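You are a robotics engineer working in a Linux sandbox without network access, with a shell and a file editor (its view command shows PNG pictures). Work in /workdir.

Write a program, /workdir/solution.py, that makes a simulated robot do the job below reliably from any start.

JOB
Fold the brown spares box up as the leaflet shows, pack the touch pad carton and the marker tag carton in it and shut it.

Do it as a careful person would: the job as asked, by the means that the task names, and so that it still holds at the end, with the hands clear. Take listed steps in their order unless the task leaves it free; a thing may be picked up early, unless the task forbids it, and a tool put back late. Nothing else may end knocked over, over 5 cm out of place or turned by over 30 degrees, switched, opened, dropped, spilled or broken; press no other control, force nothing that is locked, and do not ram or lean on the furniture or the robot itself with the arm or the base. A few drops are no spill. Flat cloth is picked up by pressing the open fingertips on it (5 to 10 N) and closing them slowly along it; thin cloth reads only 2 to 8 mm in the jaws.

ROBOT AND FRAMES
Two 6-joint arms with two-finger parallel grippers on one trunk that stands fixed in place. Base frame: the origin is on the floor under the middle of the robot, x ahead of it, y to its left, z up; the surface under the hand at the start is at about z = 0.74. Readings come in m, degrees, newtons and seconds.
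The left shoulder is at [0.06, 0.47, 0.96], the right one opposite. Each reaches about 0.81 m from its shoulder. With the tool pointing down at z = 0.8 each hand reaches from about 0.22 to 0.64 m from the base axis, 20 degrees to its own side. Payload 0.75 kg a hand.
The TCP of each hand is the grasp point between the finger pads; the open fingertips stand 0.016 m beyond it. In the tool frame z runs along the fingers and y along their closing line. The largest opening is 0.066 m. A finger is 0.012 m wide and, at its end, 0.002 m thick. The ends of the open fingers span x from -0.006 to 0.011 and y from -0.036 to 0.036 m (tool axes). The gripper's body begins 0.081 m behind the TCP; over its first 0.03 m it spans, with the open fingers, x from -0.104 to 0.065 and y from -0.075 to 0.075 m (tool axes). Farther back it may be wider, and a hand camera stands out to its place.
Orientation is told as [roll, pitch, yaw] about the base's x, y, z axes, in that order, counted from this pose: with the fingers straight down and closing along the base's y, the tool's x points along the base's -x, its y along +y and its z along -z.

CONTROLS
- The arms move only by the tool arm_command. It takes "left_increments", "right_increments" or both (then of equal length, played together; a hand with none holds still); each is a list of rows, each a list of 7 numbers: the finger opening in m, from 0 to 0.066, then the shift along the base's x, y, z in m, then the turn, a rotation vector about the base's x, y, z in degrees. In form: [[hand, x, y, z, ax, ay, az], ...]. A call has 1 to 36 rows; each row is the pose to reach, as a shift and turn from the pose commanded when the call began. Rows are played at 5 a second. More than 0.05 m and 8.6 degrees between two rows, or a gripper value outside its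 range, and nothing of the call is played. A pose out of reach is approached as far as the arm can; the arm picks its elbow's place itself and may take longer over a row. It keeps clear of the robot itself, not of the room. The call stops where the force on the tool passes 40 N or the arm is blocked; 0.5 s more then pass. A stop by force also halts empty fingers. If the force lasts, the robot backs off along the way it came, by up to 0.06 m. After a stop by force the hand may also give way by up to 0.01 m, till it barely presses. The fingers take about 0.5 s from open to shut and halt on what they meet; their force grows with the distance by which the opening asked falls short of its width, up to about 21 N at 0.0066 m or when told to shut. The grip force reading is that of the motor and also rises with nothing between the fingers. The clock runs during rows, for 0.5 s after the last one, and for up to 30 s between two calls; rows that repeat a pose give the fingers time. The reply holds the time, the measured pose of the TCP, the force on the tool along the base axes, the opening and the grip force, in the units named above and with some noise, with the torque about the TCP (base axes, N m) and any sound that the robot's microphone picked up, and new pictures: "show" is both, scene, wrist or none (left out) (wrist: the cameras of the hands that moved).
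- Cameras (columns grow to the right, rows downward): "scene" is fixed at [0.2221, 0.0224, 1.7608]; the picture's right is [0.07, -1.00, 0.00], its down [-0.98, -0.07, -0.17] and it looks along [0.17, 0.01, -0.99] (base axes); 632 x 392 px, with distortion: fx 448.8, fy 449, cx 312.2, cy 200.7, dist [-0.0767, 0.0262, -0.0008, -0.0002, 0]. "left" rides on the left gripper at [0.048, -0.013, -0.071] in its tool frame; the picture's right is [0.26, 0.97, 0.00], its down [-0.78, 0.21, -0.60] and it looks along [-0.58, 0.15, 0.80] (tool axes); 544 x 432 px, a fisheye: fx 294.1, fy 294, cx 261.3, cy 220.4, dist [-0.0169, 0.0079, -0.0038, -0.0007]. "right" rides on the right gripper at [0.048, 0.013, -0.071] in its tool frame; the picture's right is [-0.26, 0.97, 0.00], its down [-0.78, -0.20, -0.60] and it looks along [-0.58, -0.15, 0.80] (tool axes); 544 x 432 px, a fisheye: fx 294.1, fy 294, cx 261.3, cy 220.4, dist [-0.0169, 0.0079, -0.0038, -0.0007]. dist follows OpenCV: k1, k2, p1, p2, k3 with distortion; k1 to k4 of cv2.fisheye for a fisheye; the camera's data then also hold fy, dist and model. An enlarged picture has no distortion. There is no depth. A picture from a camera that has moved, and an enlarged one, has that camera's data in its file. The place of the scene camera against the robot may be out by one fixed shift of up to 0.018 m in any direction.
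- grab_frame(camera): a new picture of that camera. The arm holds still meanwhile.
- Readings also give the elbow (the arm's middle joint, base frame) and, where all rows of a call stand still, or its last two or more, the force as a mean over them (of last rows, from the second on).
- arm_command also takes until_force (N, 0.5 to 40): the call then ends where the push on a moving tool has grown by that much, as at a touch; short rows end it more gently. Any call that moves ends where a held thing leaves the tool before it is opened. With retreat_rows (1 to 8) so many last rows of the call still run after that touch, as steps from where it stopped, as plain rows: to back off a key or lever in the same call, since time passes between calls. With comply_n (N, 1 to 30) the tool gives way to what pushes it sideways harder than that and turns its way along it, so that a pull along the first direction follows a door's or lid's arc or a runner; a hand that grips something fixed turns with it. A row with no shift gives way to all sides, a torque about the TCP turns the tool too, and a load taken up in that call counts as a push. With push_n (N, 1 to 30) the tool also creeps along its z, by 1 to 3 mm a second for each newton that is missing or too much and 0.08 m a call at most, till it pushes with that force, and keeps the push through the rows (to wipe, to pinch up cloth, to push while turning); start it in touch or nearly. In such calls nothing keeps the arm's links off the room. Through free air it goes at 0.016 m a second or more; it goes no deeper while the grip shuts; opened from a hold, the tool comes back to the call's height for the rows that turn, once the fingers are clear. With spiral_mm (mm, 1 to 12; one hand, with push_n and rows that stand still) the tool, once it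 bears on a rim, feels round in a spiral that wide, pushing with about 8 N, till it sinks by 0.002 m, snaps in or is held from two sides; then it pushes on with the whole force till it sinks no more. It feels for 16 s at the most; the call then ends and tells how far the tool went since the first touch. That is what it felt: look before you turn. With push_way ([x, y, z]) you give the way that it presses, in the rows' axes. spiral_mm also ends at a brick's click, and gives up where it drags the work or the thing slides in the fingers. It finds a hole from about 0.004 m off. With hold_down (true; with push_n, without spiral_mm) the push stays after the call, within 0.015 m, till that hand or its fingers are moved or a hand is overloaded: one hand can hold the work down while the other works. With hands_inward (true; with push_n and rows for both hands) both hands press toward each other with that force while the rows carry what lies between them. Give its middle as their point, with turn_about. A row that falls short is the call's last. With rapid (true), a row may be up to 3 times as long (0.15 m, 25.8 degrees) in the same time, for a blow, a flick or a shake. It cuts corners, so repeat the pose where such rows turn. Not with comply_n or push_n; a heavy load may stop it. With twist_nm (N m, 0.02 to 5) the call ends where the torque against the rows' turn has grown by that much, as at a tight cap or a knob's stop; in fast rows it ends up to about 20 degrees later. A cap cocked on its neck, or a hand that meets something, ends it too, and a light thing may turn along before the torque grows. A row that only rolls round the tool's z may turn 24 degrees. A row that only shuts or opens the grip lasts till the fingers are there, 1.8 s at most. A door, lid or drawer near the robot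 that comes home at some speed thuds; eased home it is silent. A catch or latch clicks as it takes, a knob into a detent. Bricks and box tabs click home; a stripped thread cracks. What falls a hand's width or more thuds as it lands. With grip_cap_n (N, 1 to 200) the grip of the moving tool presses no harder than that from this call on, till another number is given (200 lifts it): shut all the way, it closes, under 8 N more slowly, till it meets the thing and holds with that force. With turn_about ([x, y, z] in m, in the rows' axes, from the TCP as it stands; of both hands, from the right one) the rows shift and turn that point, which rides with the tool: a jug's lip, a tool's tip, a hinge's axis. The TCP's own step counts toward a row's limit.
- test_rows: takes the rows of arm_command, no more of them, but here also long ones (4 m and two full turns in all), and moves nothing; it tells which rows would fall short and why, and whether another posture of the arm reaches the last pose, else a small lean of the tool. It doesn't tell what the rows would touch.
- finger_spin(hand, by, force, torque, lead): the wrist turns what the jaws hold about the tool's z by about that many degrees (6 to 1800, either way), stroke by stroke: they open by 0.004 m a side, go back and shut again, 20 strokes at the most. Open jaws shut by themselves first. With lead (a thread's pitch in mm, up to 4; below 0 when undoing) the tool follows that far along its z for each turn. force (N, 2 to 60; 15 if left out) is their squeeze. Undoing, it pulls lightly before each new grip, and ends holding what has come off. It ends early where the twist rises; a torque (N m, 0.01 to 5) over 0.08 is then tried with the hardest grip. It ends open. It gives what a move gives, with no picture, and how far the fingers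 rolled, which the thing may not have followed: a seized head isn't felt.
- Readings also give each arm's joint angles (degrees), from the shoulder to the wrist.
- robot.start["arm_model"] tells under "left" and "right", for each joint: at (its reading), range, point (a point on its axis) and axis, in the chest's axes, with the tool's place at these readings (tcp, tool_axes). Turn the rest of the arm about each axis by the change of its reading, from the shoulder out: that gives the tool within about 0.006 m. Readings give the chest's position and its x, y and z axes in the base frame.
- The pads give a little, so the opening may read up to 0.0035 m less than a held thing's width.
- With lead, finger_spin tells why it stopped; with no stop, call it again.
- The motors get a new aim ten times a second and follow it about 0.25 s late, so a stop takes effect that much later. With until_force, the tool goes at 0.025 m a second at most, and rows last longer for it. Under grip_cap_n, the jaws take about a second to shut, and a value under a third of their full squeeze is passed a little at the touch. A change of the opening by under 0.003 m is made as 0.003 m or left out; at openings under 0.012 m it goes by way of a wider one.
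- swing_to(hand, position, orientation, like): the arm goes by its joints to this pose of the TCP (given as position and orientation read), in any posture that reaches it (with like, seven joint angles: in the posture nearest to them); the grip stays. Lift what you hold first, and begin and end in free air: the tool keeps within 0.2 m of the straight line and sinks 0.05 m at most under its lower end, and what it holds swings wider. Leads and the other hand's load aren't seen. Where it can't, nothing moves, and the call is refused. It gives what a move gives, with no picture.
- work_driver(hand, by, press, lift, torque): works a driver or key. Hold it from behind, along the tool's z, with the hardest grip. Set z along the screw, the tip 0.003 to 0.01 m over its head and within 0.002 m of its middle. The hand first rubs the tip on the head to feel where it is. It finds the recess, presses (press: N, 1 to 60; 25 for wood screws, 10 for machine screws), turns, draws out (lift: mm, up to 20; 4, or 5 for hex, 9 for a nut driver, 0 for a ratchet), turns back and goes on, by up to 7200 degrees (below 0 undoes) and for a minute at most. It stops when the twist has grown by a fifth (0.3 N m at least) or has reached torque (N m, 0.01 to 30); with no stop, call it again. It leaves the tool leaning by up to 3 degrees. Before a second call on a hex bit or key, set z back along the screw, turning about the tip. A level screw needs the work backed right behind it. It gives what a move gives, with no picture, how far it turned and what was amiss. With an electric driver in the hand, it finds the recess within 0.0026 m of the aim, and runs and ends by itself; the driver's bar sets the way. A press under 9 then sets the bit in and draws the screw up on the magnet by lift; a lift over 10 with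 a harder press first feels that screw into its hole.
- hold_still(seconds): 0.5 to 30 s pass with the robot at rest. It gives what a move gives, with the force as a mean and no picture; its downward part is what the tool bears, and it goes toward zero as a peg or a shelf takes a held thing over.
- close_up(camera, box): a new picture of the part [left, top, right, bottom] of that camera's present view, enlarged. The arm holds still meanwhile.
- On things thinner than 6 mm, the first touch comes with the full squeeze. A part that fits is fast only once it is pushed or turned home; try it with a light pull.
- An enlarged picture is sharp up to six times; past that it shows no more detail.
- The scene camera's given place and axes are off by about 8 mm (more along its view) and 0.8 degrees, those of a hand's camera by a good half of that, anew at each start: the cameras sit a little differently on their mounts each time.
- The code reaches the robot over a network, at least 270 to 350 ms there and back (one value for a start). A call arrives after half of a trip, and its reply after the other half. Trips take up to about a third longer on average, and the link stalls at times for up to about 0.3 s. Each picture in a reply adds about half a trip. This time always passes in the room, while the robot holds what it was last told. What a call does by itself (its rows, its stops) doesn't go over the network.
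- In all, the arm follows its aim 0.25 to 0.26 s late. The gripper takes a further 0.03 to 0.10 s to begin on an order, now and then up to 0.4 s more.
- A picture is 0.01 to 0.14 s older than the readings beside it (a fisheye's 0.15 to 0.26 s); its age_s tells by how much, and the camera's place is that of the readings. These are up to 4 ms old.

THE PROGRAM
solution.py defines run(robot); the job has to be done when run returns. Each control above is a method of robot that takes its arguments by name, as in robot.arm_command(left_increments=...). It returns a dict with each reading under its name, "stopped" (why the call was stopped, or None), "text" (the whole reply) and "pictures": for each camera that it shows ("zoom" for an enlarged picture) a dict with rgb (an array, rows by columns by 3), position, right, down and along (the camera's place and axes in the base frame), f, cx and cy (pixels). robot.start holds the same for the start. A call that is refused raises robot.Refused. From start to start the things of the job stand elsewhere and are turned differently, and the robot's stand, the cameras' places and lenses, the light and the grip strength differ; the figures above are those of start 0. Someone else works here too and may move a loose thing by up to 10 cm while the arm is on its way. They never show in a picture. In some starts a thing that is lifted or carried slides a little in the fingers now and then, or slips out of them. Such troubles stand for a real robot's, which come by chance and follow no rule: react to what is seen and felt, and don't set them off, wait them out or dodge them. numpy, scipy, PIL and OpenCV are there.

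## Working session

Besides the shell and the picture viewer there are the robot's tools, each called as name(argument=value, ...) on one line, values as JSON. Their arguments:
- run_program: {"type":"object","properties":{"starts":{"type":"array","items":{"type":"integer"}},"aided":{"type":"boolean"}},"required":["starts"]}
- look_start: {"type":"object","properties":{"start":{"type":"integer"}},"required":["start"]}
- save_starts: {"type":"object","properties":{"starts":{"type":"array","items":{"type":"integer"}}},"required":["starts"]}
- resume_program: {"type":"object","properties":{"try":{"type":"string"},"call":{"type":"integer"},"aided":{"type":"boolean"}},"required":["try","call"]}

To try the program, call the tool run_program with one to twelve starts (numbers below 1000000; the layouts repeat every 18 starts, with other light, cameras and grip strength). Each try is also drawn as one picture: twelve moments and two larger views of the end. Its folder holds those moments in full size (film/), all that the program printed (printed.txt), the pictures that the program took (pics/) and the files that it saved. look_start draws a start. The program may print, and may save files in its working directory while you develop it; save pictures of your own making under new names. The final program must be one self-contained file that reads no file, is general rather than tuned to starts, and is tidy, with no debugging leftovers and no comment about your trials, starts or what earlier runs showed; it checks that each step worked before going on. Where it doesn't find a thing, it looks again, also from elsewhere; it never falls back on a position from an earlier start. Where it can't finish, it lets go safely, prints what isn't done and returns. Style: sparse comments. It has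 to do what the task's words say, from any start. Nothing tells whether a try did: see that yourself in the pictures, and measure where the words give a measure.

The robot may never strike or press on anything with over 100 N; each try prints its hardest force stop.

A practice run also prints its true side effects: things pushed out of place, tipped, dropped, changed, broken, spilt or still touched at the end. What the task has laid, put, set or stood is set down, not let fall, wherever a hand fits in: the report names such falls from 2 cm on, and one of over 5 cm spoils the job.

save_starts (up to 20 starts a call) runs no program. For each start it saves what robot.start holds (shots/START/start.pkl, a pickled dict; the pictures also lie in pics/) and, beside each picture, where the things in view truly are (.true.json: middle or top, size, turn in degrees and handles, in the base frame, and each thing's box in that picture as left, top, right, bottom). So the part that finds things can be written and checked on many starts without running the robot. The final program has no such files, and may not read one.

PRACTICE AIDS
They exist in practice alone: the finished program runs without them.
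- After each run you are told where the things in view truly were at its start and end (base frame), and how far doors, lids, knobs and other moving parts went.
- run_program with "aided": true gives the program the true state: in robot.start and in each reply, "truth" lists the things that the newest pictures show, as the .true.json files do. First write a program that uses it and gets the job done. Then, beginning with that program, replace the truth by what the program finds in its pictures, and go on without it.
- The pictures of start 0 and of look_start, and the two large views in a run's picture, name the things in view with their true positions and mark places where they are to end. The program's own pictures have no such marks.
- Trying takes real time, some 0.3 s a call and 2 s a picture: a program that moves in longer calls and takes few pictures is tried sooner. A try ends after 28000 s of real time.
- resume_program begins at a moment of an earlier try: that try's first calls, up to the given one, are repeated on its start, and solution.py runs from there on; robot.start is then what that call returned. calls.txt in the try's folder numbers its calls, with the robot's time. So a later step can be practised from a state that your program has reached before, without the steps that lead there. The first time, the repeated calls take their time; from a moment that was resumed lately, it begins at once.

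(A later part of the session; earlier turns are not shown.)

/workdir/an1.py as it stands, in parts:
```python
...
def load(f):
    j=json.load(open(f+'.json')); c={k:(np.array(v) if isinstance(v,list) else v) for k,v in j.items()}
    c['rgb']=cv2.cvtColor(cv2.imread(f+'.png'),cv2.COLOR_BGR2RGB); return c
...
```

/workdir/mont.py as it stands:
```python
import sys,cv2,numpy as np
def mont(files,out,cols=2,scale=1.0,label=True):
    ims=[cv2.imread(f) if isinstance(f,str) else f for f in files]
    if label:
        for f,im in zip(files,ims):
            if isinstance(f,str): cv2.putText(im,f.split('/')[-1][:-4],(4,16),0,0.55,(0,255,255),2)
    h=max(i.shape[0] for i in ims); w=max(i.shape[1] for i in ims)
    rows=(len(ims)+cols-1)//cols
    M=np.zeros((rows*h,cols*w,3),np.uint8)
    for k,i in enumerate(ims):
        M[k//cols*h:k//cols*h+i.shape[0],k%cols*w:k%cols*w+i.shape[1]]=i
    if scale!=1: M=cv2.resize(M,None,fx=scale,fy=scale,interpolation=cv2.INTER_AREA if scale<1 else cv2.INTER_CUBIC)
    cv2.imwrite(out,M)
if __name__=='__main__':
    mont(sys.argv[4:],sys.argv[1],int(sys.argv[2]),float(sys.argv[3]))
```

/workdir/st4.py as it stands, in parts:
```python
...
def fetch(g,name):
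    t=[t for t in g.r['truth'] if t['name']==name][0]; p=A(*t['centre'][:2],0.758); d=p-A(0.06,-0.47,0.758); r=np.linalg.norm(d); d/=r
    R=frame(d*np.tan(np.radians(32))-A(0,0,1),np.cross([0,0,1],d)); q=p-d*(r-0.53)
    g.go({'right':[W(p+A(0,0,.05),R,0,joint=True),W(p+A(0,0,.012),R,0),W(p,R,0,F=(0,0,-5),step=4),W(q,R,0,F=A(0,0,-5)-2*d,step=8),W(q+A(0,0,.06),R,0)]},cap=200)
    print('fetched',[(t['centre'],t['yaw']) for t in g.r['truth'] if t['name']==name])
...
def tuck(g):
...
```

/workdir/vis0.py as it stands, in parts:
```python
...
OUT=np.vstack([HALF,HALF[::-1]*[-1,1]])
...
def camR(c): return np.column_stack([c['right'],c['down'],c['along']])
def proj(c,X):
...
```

View /workdir/runs/037_start0/film.png

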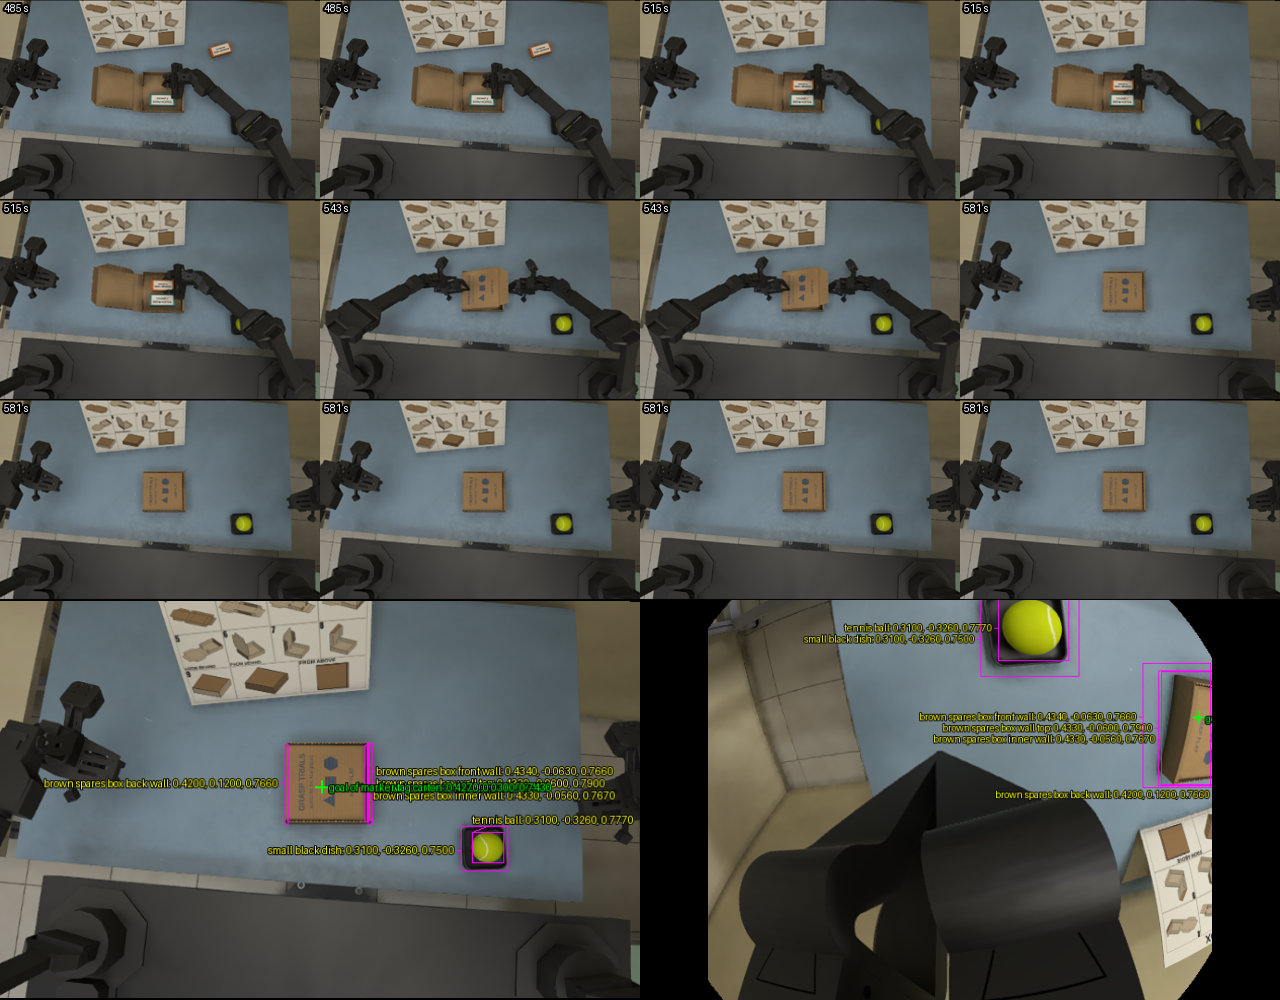

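```bash
cd /workdir
cp st1.py st2.py st3.py st4.py ctl1.py v/ 2>/dev/null
```

```text
(no output)
```

```bash
cd /workdir && cat cal1.py; sed -n 40,60p vis0.py; cat fing0.py | head -40; ls runs/*/pics | grep -c png; for d in runs/*; do n=$(ls $d/pics 2>/dev/null | grep -c png); [ $n -gt 5 ] && echo -n "$d:$n "; done
```

```text
from lib0 import *
import pickle,sys
from scipy.optimize import least_squares
def grav(h,q):
    p,R,O,Z=fk(h,q,True); S,E,W=O[0],O[2],O[3]
    ms=[(0.8,(S+E)/2,2),(0.75,(E+W)/2,3),(0.85,W+R[:,2]*0.09-R[:,0]*0.012,6)]
    return A(*[sum(np.cross(c-O[j],[0,0,-9.81*m])@Z[j] for m,c,n in ms if j<n) for j in range(6)])
for st in (0,9):
  D=pickle.load(open(f'cal{st}.pkl','rb'))
  for h in SIGN:
    L=[d for d in D if d[0]==h and d[2]>45]
    for mode in (0,1,2):
      def res(x):
        r=[]
        for _,q,n,e,pc,Rc,pc0,Rc0,p,R,qp in L:
            q=ik(h,p,R); g=grav(h,q)
            qt=q+x[:6]+(mode>0)*g*x[12:18]+(mode>1)*np.tanh(g/0.03)*x[18:24]
            pt,Rt=fk(h,qt); m=R.T@(pc0-p)+x[6:9]*1e-3; M=rv(x[9:12])@R.T@Rc0
            pp=pt+Rt@m; RR=Rt@M
            t=Rc0.T@(p-pc0)
            r+=[*((pp+RR@t-pc-Rc@t)*1e3),*(logR(RR@Rc.T)*3)]
        return np.r_[r,x[:6]*0.2,x[6:9]*0.1,x[9:12]*0.7,x[12:18]*0.3,x[18:]*0.5]
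      s=least_squares(res,np.zeros(24),loss='soft_l1')
      r=s.fun[:6*len(L)].reshape(-1,6)
      print(st,h,len(L),'off',s.x[:6].round(2),'mount',s.x[6:12].round(1),'flex',s.x[12:18].round(2),'bl',s.x[18:].round(2),'res mm',r[:,:3].std(0).round(2),'deg',(r[:,3:].std(0)/3).round(2))
        tgt=u+n*off[:,None]
        def res(x): return np.r_[((proj(c,(X[ok]-pc-x[:3]*1e-3)@(rv(x[3:])@Rc))-tgt[ok])*n[ok]).sum(1),x[:3]*0.03*w/4,x[3:]*0.1*w/4]
        s=least_squares(res,np.zeros(6),loss='cauchy',f_scale=w/6); pc=pc+s.x[:3]*1e-3; Rc=rv(s.x[3:])@Rc
    e=np.abs(s.fun[:-6]); v=None
    if draw:
        v=cv2.cvtColor(c['rgb'],cv2.COLOR_RGB2BGR)
        for a,k in zip(proj(c,(X-pc)@Rc),ok): cv2.circle(v,(int(a[0]),int(a[1])),1,(0,255,0) if k else (0,0,255),-1)
    return Rc,pc,(e<1).sum(),np.median(e),v
from lib0 import *
exec(open('vis0.py').read())
import pickle
from mont import mont
MT={(0,'left'):[-2.1,-1.8,-0.3,-0.2,0.3,0],(0,'right'):[-0.9,2.1,-0.5,0.2,0.1,-0.1],(9,'right'):[-3.4,-3.8,3.5,-0.2,-0.4,-0.2]}
V=[]
for (st,h),m in list(MT.items())[1:]:
    log=pickle.load(open(f'runs/005_start{st}/log.pkl','rb'))
    L=[l[3] for k,l in enumerate(log) if k%7==6 and l[0]==h]
    im=np.mean([(r['pictures'][h]['rgb']/255.)**0.5 for r in L],0); im=(np.clip(im*1.5-0.2,0,1)*255).astype('u1')
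    r=L[0]; c=r['pictures'][h]; p=A(*r[h+'_position']); R=rpy2R(r[h+'_orientation'])
    pc=R.T@(c['position']-p)+A(*m[:3])*1e-3; Rc=rv(m[3:])@R.T@camR(c)
    print(R.T@(c['position']-p),R.T@camR(c))
    s=2.5; v=cv2.resize(im[110:400],None,fx=s,fy=s,interpolation=cv2.INTER_CUBIC)
    for sg in (1,-1):
        F=A((-3.5,33,16),(8.5,33,16),(8.5,35,16),(-3.5,35,16),(-24,37,-52),(28,37,-48),(28,60,-48),(-24,60,-52))*[1,sg,1]/1e3
        u=(proj(c,(F-pc)@Rc)-[0,110]+.5)*s
        for a,b in [(0,1),(1,2),(2,3),(3,0),(0,4),(1,5),(2,6),(3,7)]: cv2.line(v,tuple(u[a].astype(int)),tuple(u[b].astype(int)),(0,0,255),1,cv2.LINE_AA)
    V.append(v)
mont(V,'v/a.png',1,0.9)
265
runs/002_start6:16 runs/003_start6:10 runs/004_start6:22 runs/005_start0:31 runs/005_start9:31 runs/006_start0:17 runs/007_start0:17 runs/008_start0:8 runs/009_start0:13 runs/010_start0:15 runs/011_start0:12 runs/014_start0:7 runs/016_start0:6 runs/019_start0:6 runs/023_start0:9 
```

save_starts(starts=[18,37,56,75,94,113,140,1013,2012,3002])

```text
shots/18: start.pkl, pics/000_scene.true.json, pics/000_right.true.json, pics/000_left.true.json
shots/37: start.pkl, pics/000_scene.true.json, pics/000_right.true.json, pics/000_left.true.json
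shots/56: start.pkl, pics/000_scene.true.json, pics/000_right.true.json, pics/000_left.true.json
shots/75: start.pkl, pics/000_scene.true.json, pics/000_right.true.json, pics/000_left.true.json
shots/94: start.pkl, pics/000_scene.true.json, pics/000_right.true.json, pics/000_left.true.json
shots/113: start.pkl, pics/000_scene.true.json, pics/000_right.true.json, pics/000_left.true.json
shots/140: start.pkl, pics/000_scene.true.json, pics/000_right.true.json, pics/000_left.true.json
shots/1013: start.pkl, pics/000_scene.true.json, pics/000_right.true.json, pics/000_left.true.json
shots/2012: start.pkl, pics/000_scene.true.json, pics/000_right.true.json, pics/000_left.true.json
shots/3002: start.pkl, pics/000_scene.true.json, pics/000_right.true.json, pics/000_left.true.json
```

```bash
cd /workdir && python cal1.py 2>&1 | cut -c1-230; python - <<'E'
import pickle,json,numpy as np
np.set_printoptions(precision=4,suppress=True,linewidth=220)
for s in [0,1,2,5,14,18,37,56,75,94,113,140,1013,2012,3002]:
    r=pickle.load(open(f'shots/{s}/start.pkl','rb')); t=json.load(open(f'shots/{s}/pics/000_scene.true.json')); t=t['things'] if isinstance(t,dict) else t
    b=[x for x in t if x['name']=='brown spares box'][0]; c=r['pictures']['scene']
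    print(s,s%18,b['centre'],b['yaw'],b['size'],b['foot_top_z'],'cam',np.array(c['position']),c['rgb'].shape,round(c['f']),'chest',r['chest position'],np.array(r['arm_model']['left']['point'][0]),np.array(r['left_position']),np.array(r['right_position']))
E
rm -f v/a.png; python mont.py v/a.png 3 0.66 shots/{18,37,56,75,94,113,140,1013,2012,3002,1,5}/pics/000_scene.png
```

```text
0 left 14 off [-0.07  0.05 -0.02 -0.67  0.5  -0.23] mount [-2.1 -1.8 -0.3 -0.2  0.3 -0. ] flex [0. 0. 0. 0. 0. 0.] bl [0. 0. 0. 0. 0. 0.] res mm [0.9  1.31 1.63] deg [0.32 0.19 0.23]
0 left 14 off [ 0.02 -0.38  0.23 -1.08  0.29 -0.05] mount [-1.3 -2.  -0.7 -0.   0.4 -0. ] flex [ 0.    0.07 -0.1  -1.76  0.26 -0.67] bl [0. 0. 0. 0. 0. 0.] res mm [0.85 1.16 1.56] deg [0.32 0.14 0.22]
0 left 14 off [ 0.   -0.39  0.31 -1.14  0.29 -0.03] mount [-1.4 -2.2 -0.7  0.   0.4 -0. ] flex [ 0.    0.08 -0.15 -2.04 -0.8  -0.42] bl [ 0.   -0.06  0.05  0.05  0.24 -0.03] res mm [0.72 1.14 1.52] deg [0.33 0.14 0.25]
0 right 11 off [ 0.37 -0.1   0.44 -1.02 -0.68 -1.3 ] mount [-0.9  2.1 -0.5  0.2  0.1 -0.1] flex [0. 0. 0. 0. 0. 0.] bl [0. 0. 0. 0. 0. 0.] res mm [0.6  0.23 0.6 ] deg [0.09 0.21 0.08]
0 right 11 off [ 0.37 -0.27  0.79 -1.06 -0.69 -1.27] mount [-0.8  2.2 -0.6  0.2  0.1 -0.1] flex [-0.    0.02 -0.11 -0.15  0.24 -0.09] bl [0. 0. 0. 0. 0. 0.] res mm [0.59 0.24 0.58] deg [0.08 0.21 0.08]
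0 right 11 off [ 0.38 -0.24  0.7  -1.07 -0.69 -1.27] mount [-0.8  2.2 -0.6  0.2  0.1 -0.1] flex [-0.    0.03 -0.12 -0.15  0.37  0.14] bl [ 0.   -0.04  0.11 -0.   -0.03 -0.03] res mm [0.58 0.23 0.58] deg [0.08 0.22 0.08]
9 left 13 off [-0.    0.71 -0.45 -1.47  1.1   1.6 ] mount [-3.4 -0.1 -1.7 -0.5 -0.  -0.2] flex [0. 0. 0. 0. 0. 0.] bl [0. 0. 0. 0. 0. 0.] res mm [1.31 1.94 2.08] deg [0.39 1.19 0.35]
9 left 13 off [ 0.02  1.36 -1.23 -1.61  0.98  1.53] mount [-2.6 -0.3 -2.3 -0.5  0.2 -0.2] flex [-0.   -0.07  0.21 -1.14 -0.67  1.9 ] bl [0. 0. 0. 0. 0. 0.] res mm [1.17 1.73 2.09] deg [0.4 1.2 0.4]
9 left 13 off [-0.01  0.91 -0.9  -1.63  1.13  1.37] mount [-2.  -0.3 -1.2 -0.5  0.2 -0.2] flex [ 0.   -0.04  0.11 -2.14 -1.23 -0.19] bl [-0.    0.14 -0.14  0.42  0.19  0.6 ] res mm [1.31 1.71 2.06] deg [0.41 1.08 0.3 ]
9 right 11 off [-0.66  0.3  -0.52  1.22  1.08 -4.53] mount [-3.4 -3.8  3.5 -0.2 -0.4 -0.2] flex [0. 0. 0. 0. 0. 0.] bl [0. 0. 0. 0. 0. 0.] res mm [0.52 0.55 0.43] deg [0.1  0.18 0.08]
9 right 11 off [-0.65  0.57 -0.87  1.17  1.06 -4.54] mount [-3.2 -3.8  3.  -0.2 -0.3 -0.2] flex [-0.   -0.02  0.09 -0.48 -0.62  0.99] bl [0. 0. 0. 0. 0. 0.] res mm [0.5  0.56 0.4 ] deg [0.09 0.16 0.04]
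9 right 11 off [-0.65  0.52 -0.79  1.19  1.08 -4.57] mount [-3.2 -3.8  3.1 -0.2 -0.3 -0.2] flex [-0.   -0.03  0.1  -0.11 -0.65  0.31] bl [ 0.    0.08 -0.12 -0.11 -0.01  0.11] res mm [0.5 0.5 0.4] deg [0.09 0.17 0.04]
0 0 [0.353, 0.09, 0.741] 7.0 [0.173, 0.183, 0.003] [0.74, 0.743] cam [0.2221 0.0224 1.7608] (392, 632, 3) 449 chest [0.0002, -0.0001, 0.9601] [ 0.06   0.47  -0.048] [0.2721 0.0954 1.0561] [ 0.3732 -0.1848  0.9809]
1 1 [0.391, -0.032, 0.741] 10.0 [0.173, 0.183, 0.003] [0.74, 0.743] cam [ 0.2801 -0.0557  1.7579] (392, 632, 3) 381 chest [0.0002, -0.0001, 0.96] [ 0.06   0.47  -0.048] [0.3501 0.036  1.0256] [ 0.3756 -0.3467  1.019 ]
2 2 [0.493, -0.015, 0.741] 12.0 [0.173, 0.183, 0.003] [0.74, 0.743] cam [ 0.2085 -0.0331  1.7397] (392, 632, 3) 457 chest [0.0, 0.0, 0.96] [ 0.06    0.47   -0.0481] [0.3513 0.0248 1.0086] [ 0.3781 -0.2705  1.0527]
5 5 [0.474, -0.013, 0.741] 14.0 [0.173, 0.183, 0.003] [0.74, 0.743] cam [0.2763 0.2453 1.7353] (392, 632, 3) 377 chest [0.0001, 0.0002, 0.9601] [ 0.06   0.47  -0.048] [0.286  0.0371 1.0474] [ 0.3458 -0.2898  0.9773]
14 14 [0.397, 0.082, 0.741] 64.0 [0.173, 0.183, 0.003] [0.74, 0.743] cam [ 0.1819 -0.1245  2.0842] (392, 632, 3) 495 chest [-0.0, 0.0002, 0.9601] [ 0.06   0.47  -0.048] [0.3848 0.1608 0.9815] [ 0.3209 -0.1468  1.0534]
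18 0 [0.353, 0.09, 0.741] 7.0 [0.173, 0.183, 0.003] [0.74, 0.743] cam [-0.0422 -0.0256  2.0474] (392, 632, 3) 495 chest [-0.0001, 0.0, 0.9601] [ 0.06    0.47   -0.0481] [0.3355 0.106  0.9751] [ 0.3448 -0.2352  1.0554]
37 1 [0.391, -0.032, 0.741] 10.0 [0.173, 0.183, 0.003] [0.74, 0.743] cam [ 0.2241 -0.216   1.7271] (392, 632, 3) 330 chest [0.0, 0.0003, 0.9601] [ 0.06    0.47   -0.0481] [0.2863 0.0299 1.0494] [ 0.3653 -0.3422  0.9829]
56 2 [0.493, -0.015, 0.741] 12.0 [0.173, 0.183, 0.003] [0.74, 0.743] cam [-0.0077 -0.1375  2.0396] (392, 632, 3) 495 chest [-0.0001, -0.0001, 0.9601] [ 0.06    0.47   -0.0481] [0.3448 0.0727 1.0217] [ 0.4389 -0.4051  1.0706]
75 3 [0.466, 0.038, 0.741] 15.0 [0.173, 0.183, 0.003] [0.74, 0.743] cam [ 0.0844 -0.0996  1.7061] (392, 632, 3) 378 chest [-0.0001, -0.0, 0.96] [ 0.06    0.47   -0.0481] [0.2828 0.0564 1.0565] [ 0.3952 -0.2726  1.011 ]
94 4 [0.466, -0.054, 0.741] 3.0 [0.173, 0.183, 0.003] [0.74, 0.743] cam [ 0.0262 -0.2084  2.0484] (392, 632, 3) 494 chest [0.0001, -0.0001, 0.96] [ 0.06   0.47  -0.048] [0.3496 0.041  0.9685] [ 0.3659 -0.38    1.0145]
113 5 [0.474, -0.013, 0.741] 14.0 [0.173, 0.183, 0.003] [0.74, 0.743] cam [ 0.0568 -0.1425  2.0598] (392, 632, 3) 495 chest [0.0, 0.0, 0.96] [ 0.06    0.47   -0.0481] [0.3426 0.0819 0.9976] [ 0.3209 -0.2669  1.0542]
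140 14 [0.397, 0.082, 0.741] 64.0 [0.173, 0.183, 0.003] [0.74, 0.743] cam [ 0.3996 -0.2015  1.7259] (392, 632, 3) 308 chest [0.0001, -0.0001, 0.96] [ 0.06   0.47  -0.048] [0.3331 0.1164 0.9794] [ 0.3276 -0.1303  1.037 ]
1013 5 [0.474, -0.013, 0.741] 14.0 [0.173, 0.183, 0.003] [0.74, 0.743] cam [0.2786 0.1228 1.7597] (392, 632, 3) 384 chest [0.0, 0.0, 0.9599] [ 0.06   0.47  -0.048] [0.2786 0.0762 1.0495] [ 0.364  -0.2951  0.9919]
2012 14 [0.397, 0.082, 0.741] 64.0 [0.173, 0.183, 0.003] [0.74, 0.743] cam [ 0.2181 -0.1477  1.723 ] (392, 632, 3) 440 chest [-0.0001, -0.0001, 0.96] [ 0.06   0.47  -0.048] [0.3322 0.1196 1.0064] [ 0.3303 -0.1232  0.9951]
3002 14 [0.397, 0.082, 0.741] 64.0 [0.173, 0.183, 0.003] [0.74, 0.743] cam [ 0.197  -0.3661  1.9314] (392, 632, 3) 478 chest [0.0001, -0.0, 0.9599] [ 0.06    0.47   -0.0481] [0.3701 0.1936 1.0255] [ 0.3212 -0.7196  0.9982]
```

View /workdir/v/a.png

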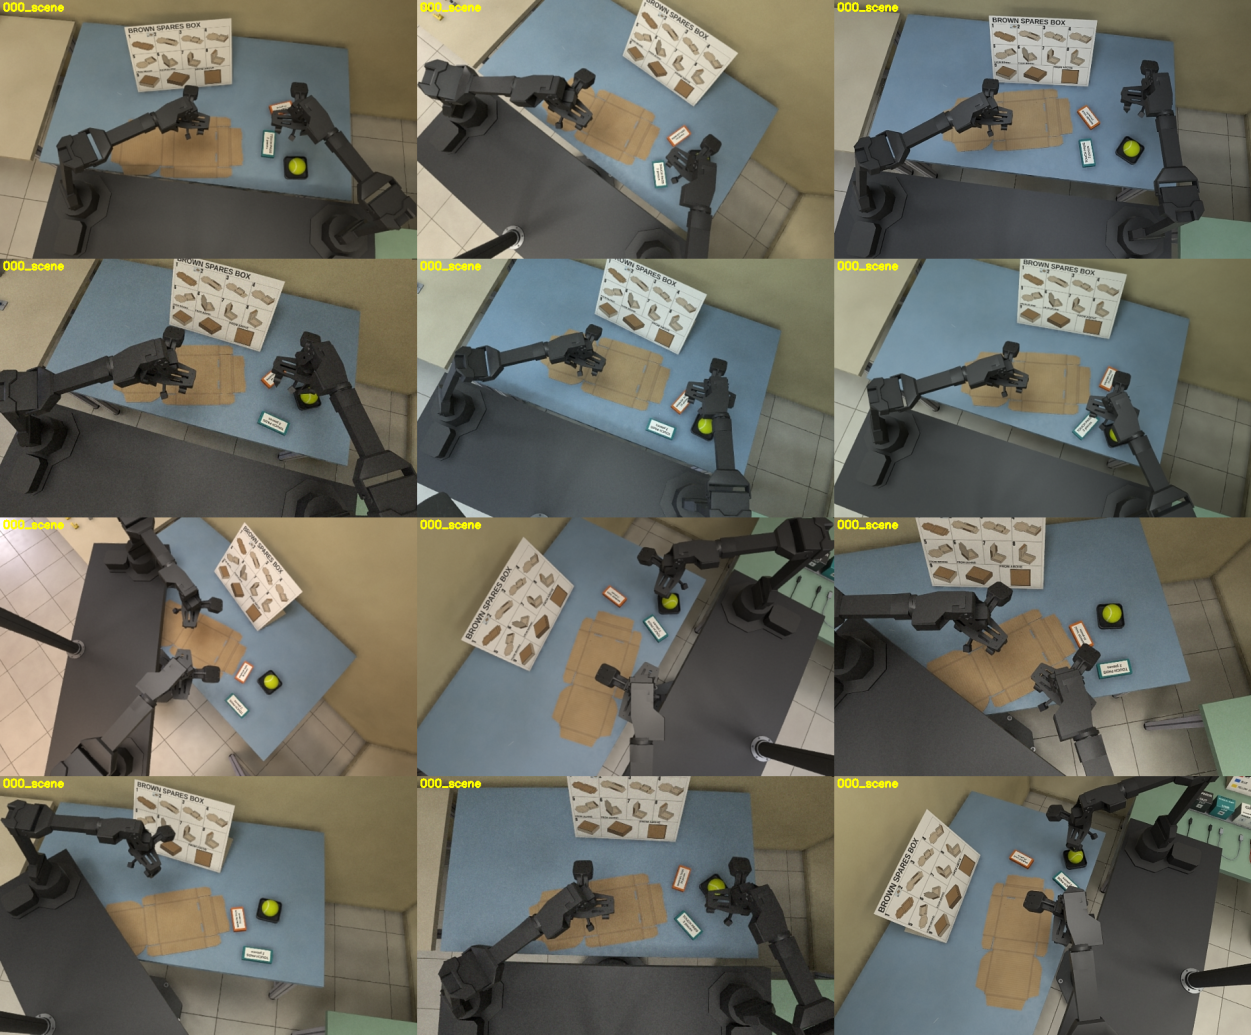

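```bash
cd /workdir && cat > topv2.py <<'E'
exec(open('lib0.py').read()); exec(open('vis0.py').read())
import pickle
from mont import mont
V=[]
xs=np.arange(0.80,0.10,-0.0032); ys=np.arange(0.50,-0.52,-0.0032); G=np.stack([*np.meshgrid(xs,ys,indexing='ij'),np.full((len(xs),len(ys)),0.74)],-1)
for s in range(18):
    c=pickle.load(open(f'shots/{s}/start.pkl','rb'))['pictures']['scene']; u=proj(c,(G-c['position'])@camR(c)).astype('f')
    v=cv2.cvtColor(cv2.remap(c['rgb'],u[...,0],u[...,1],1),cv2.COLOR_RGB2BGR)
    px=lambda P:np.c_[(0.5-P[:,1])/0.0032,(0.8-P[:,0])/0.0032].round().astype(np.int32)
    cv2.polylines(v,[px(OUT+[.395,.035])],True,(0,255,0),1); cv2.polylines(v,[px(np.array([(1,1),(1,-1),(-1,-1),(-1,1)])*[.0865,.0916]+[.395,.035])],True,(0,0,255),1)
    cv2.putText(v,str(s),(3,14),0,0.5,(0,255,255),1); V.append(v)
cv2.imwrite('v/a.png',np.vstack([np.hstack((V+[V[0]*0]*2)[i:i+4]) for i in range(0,20,4)]))
E
rm -f v/a.png; python topv2.py
```

```text
(no output)
```

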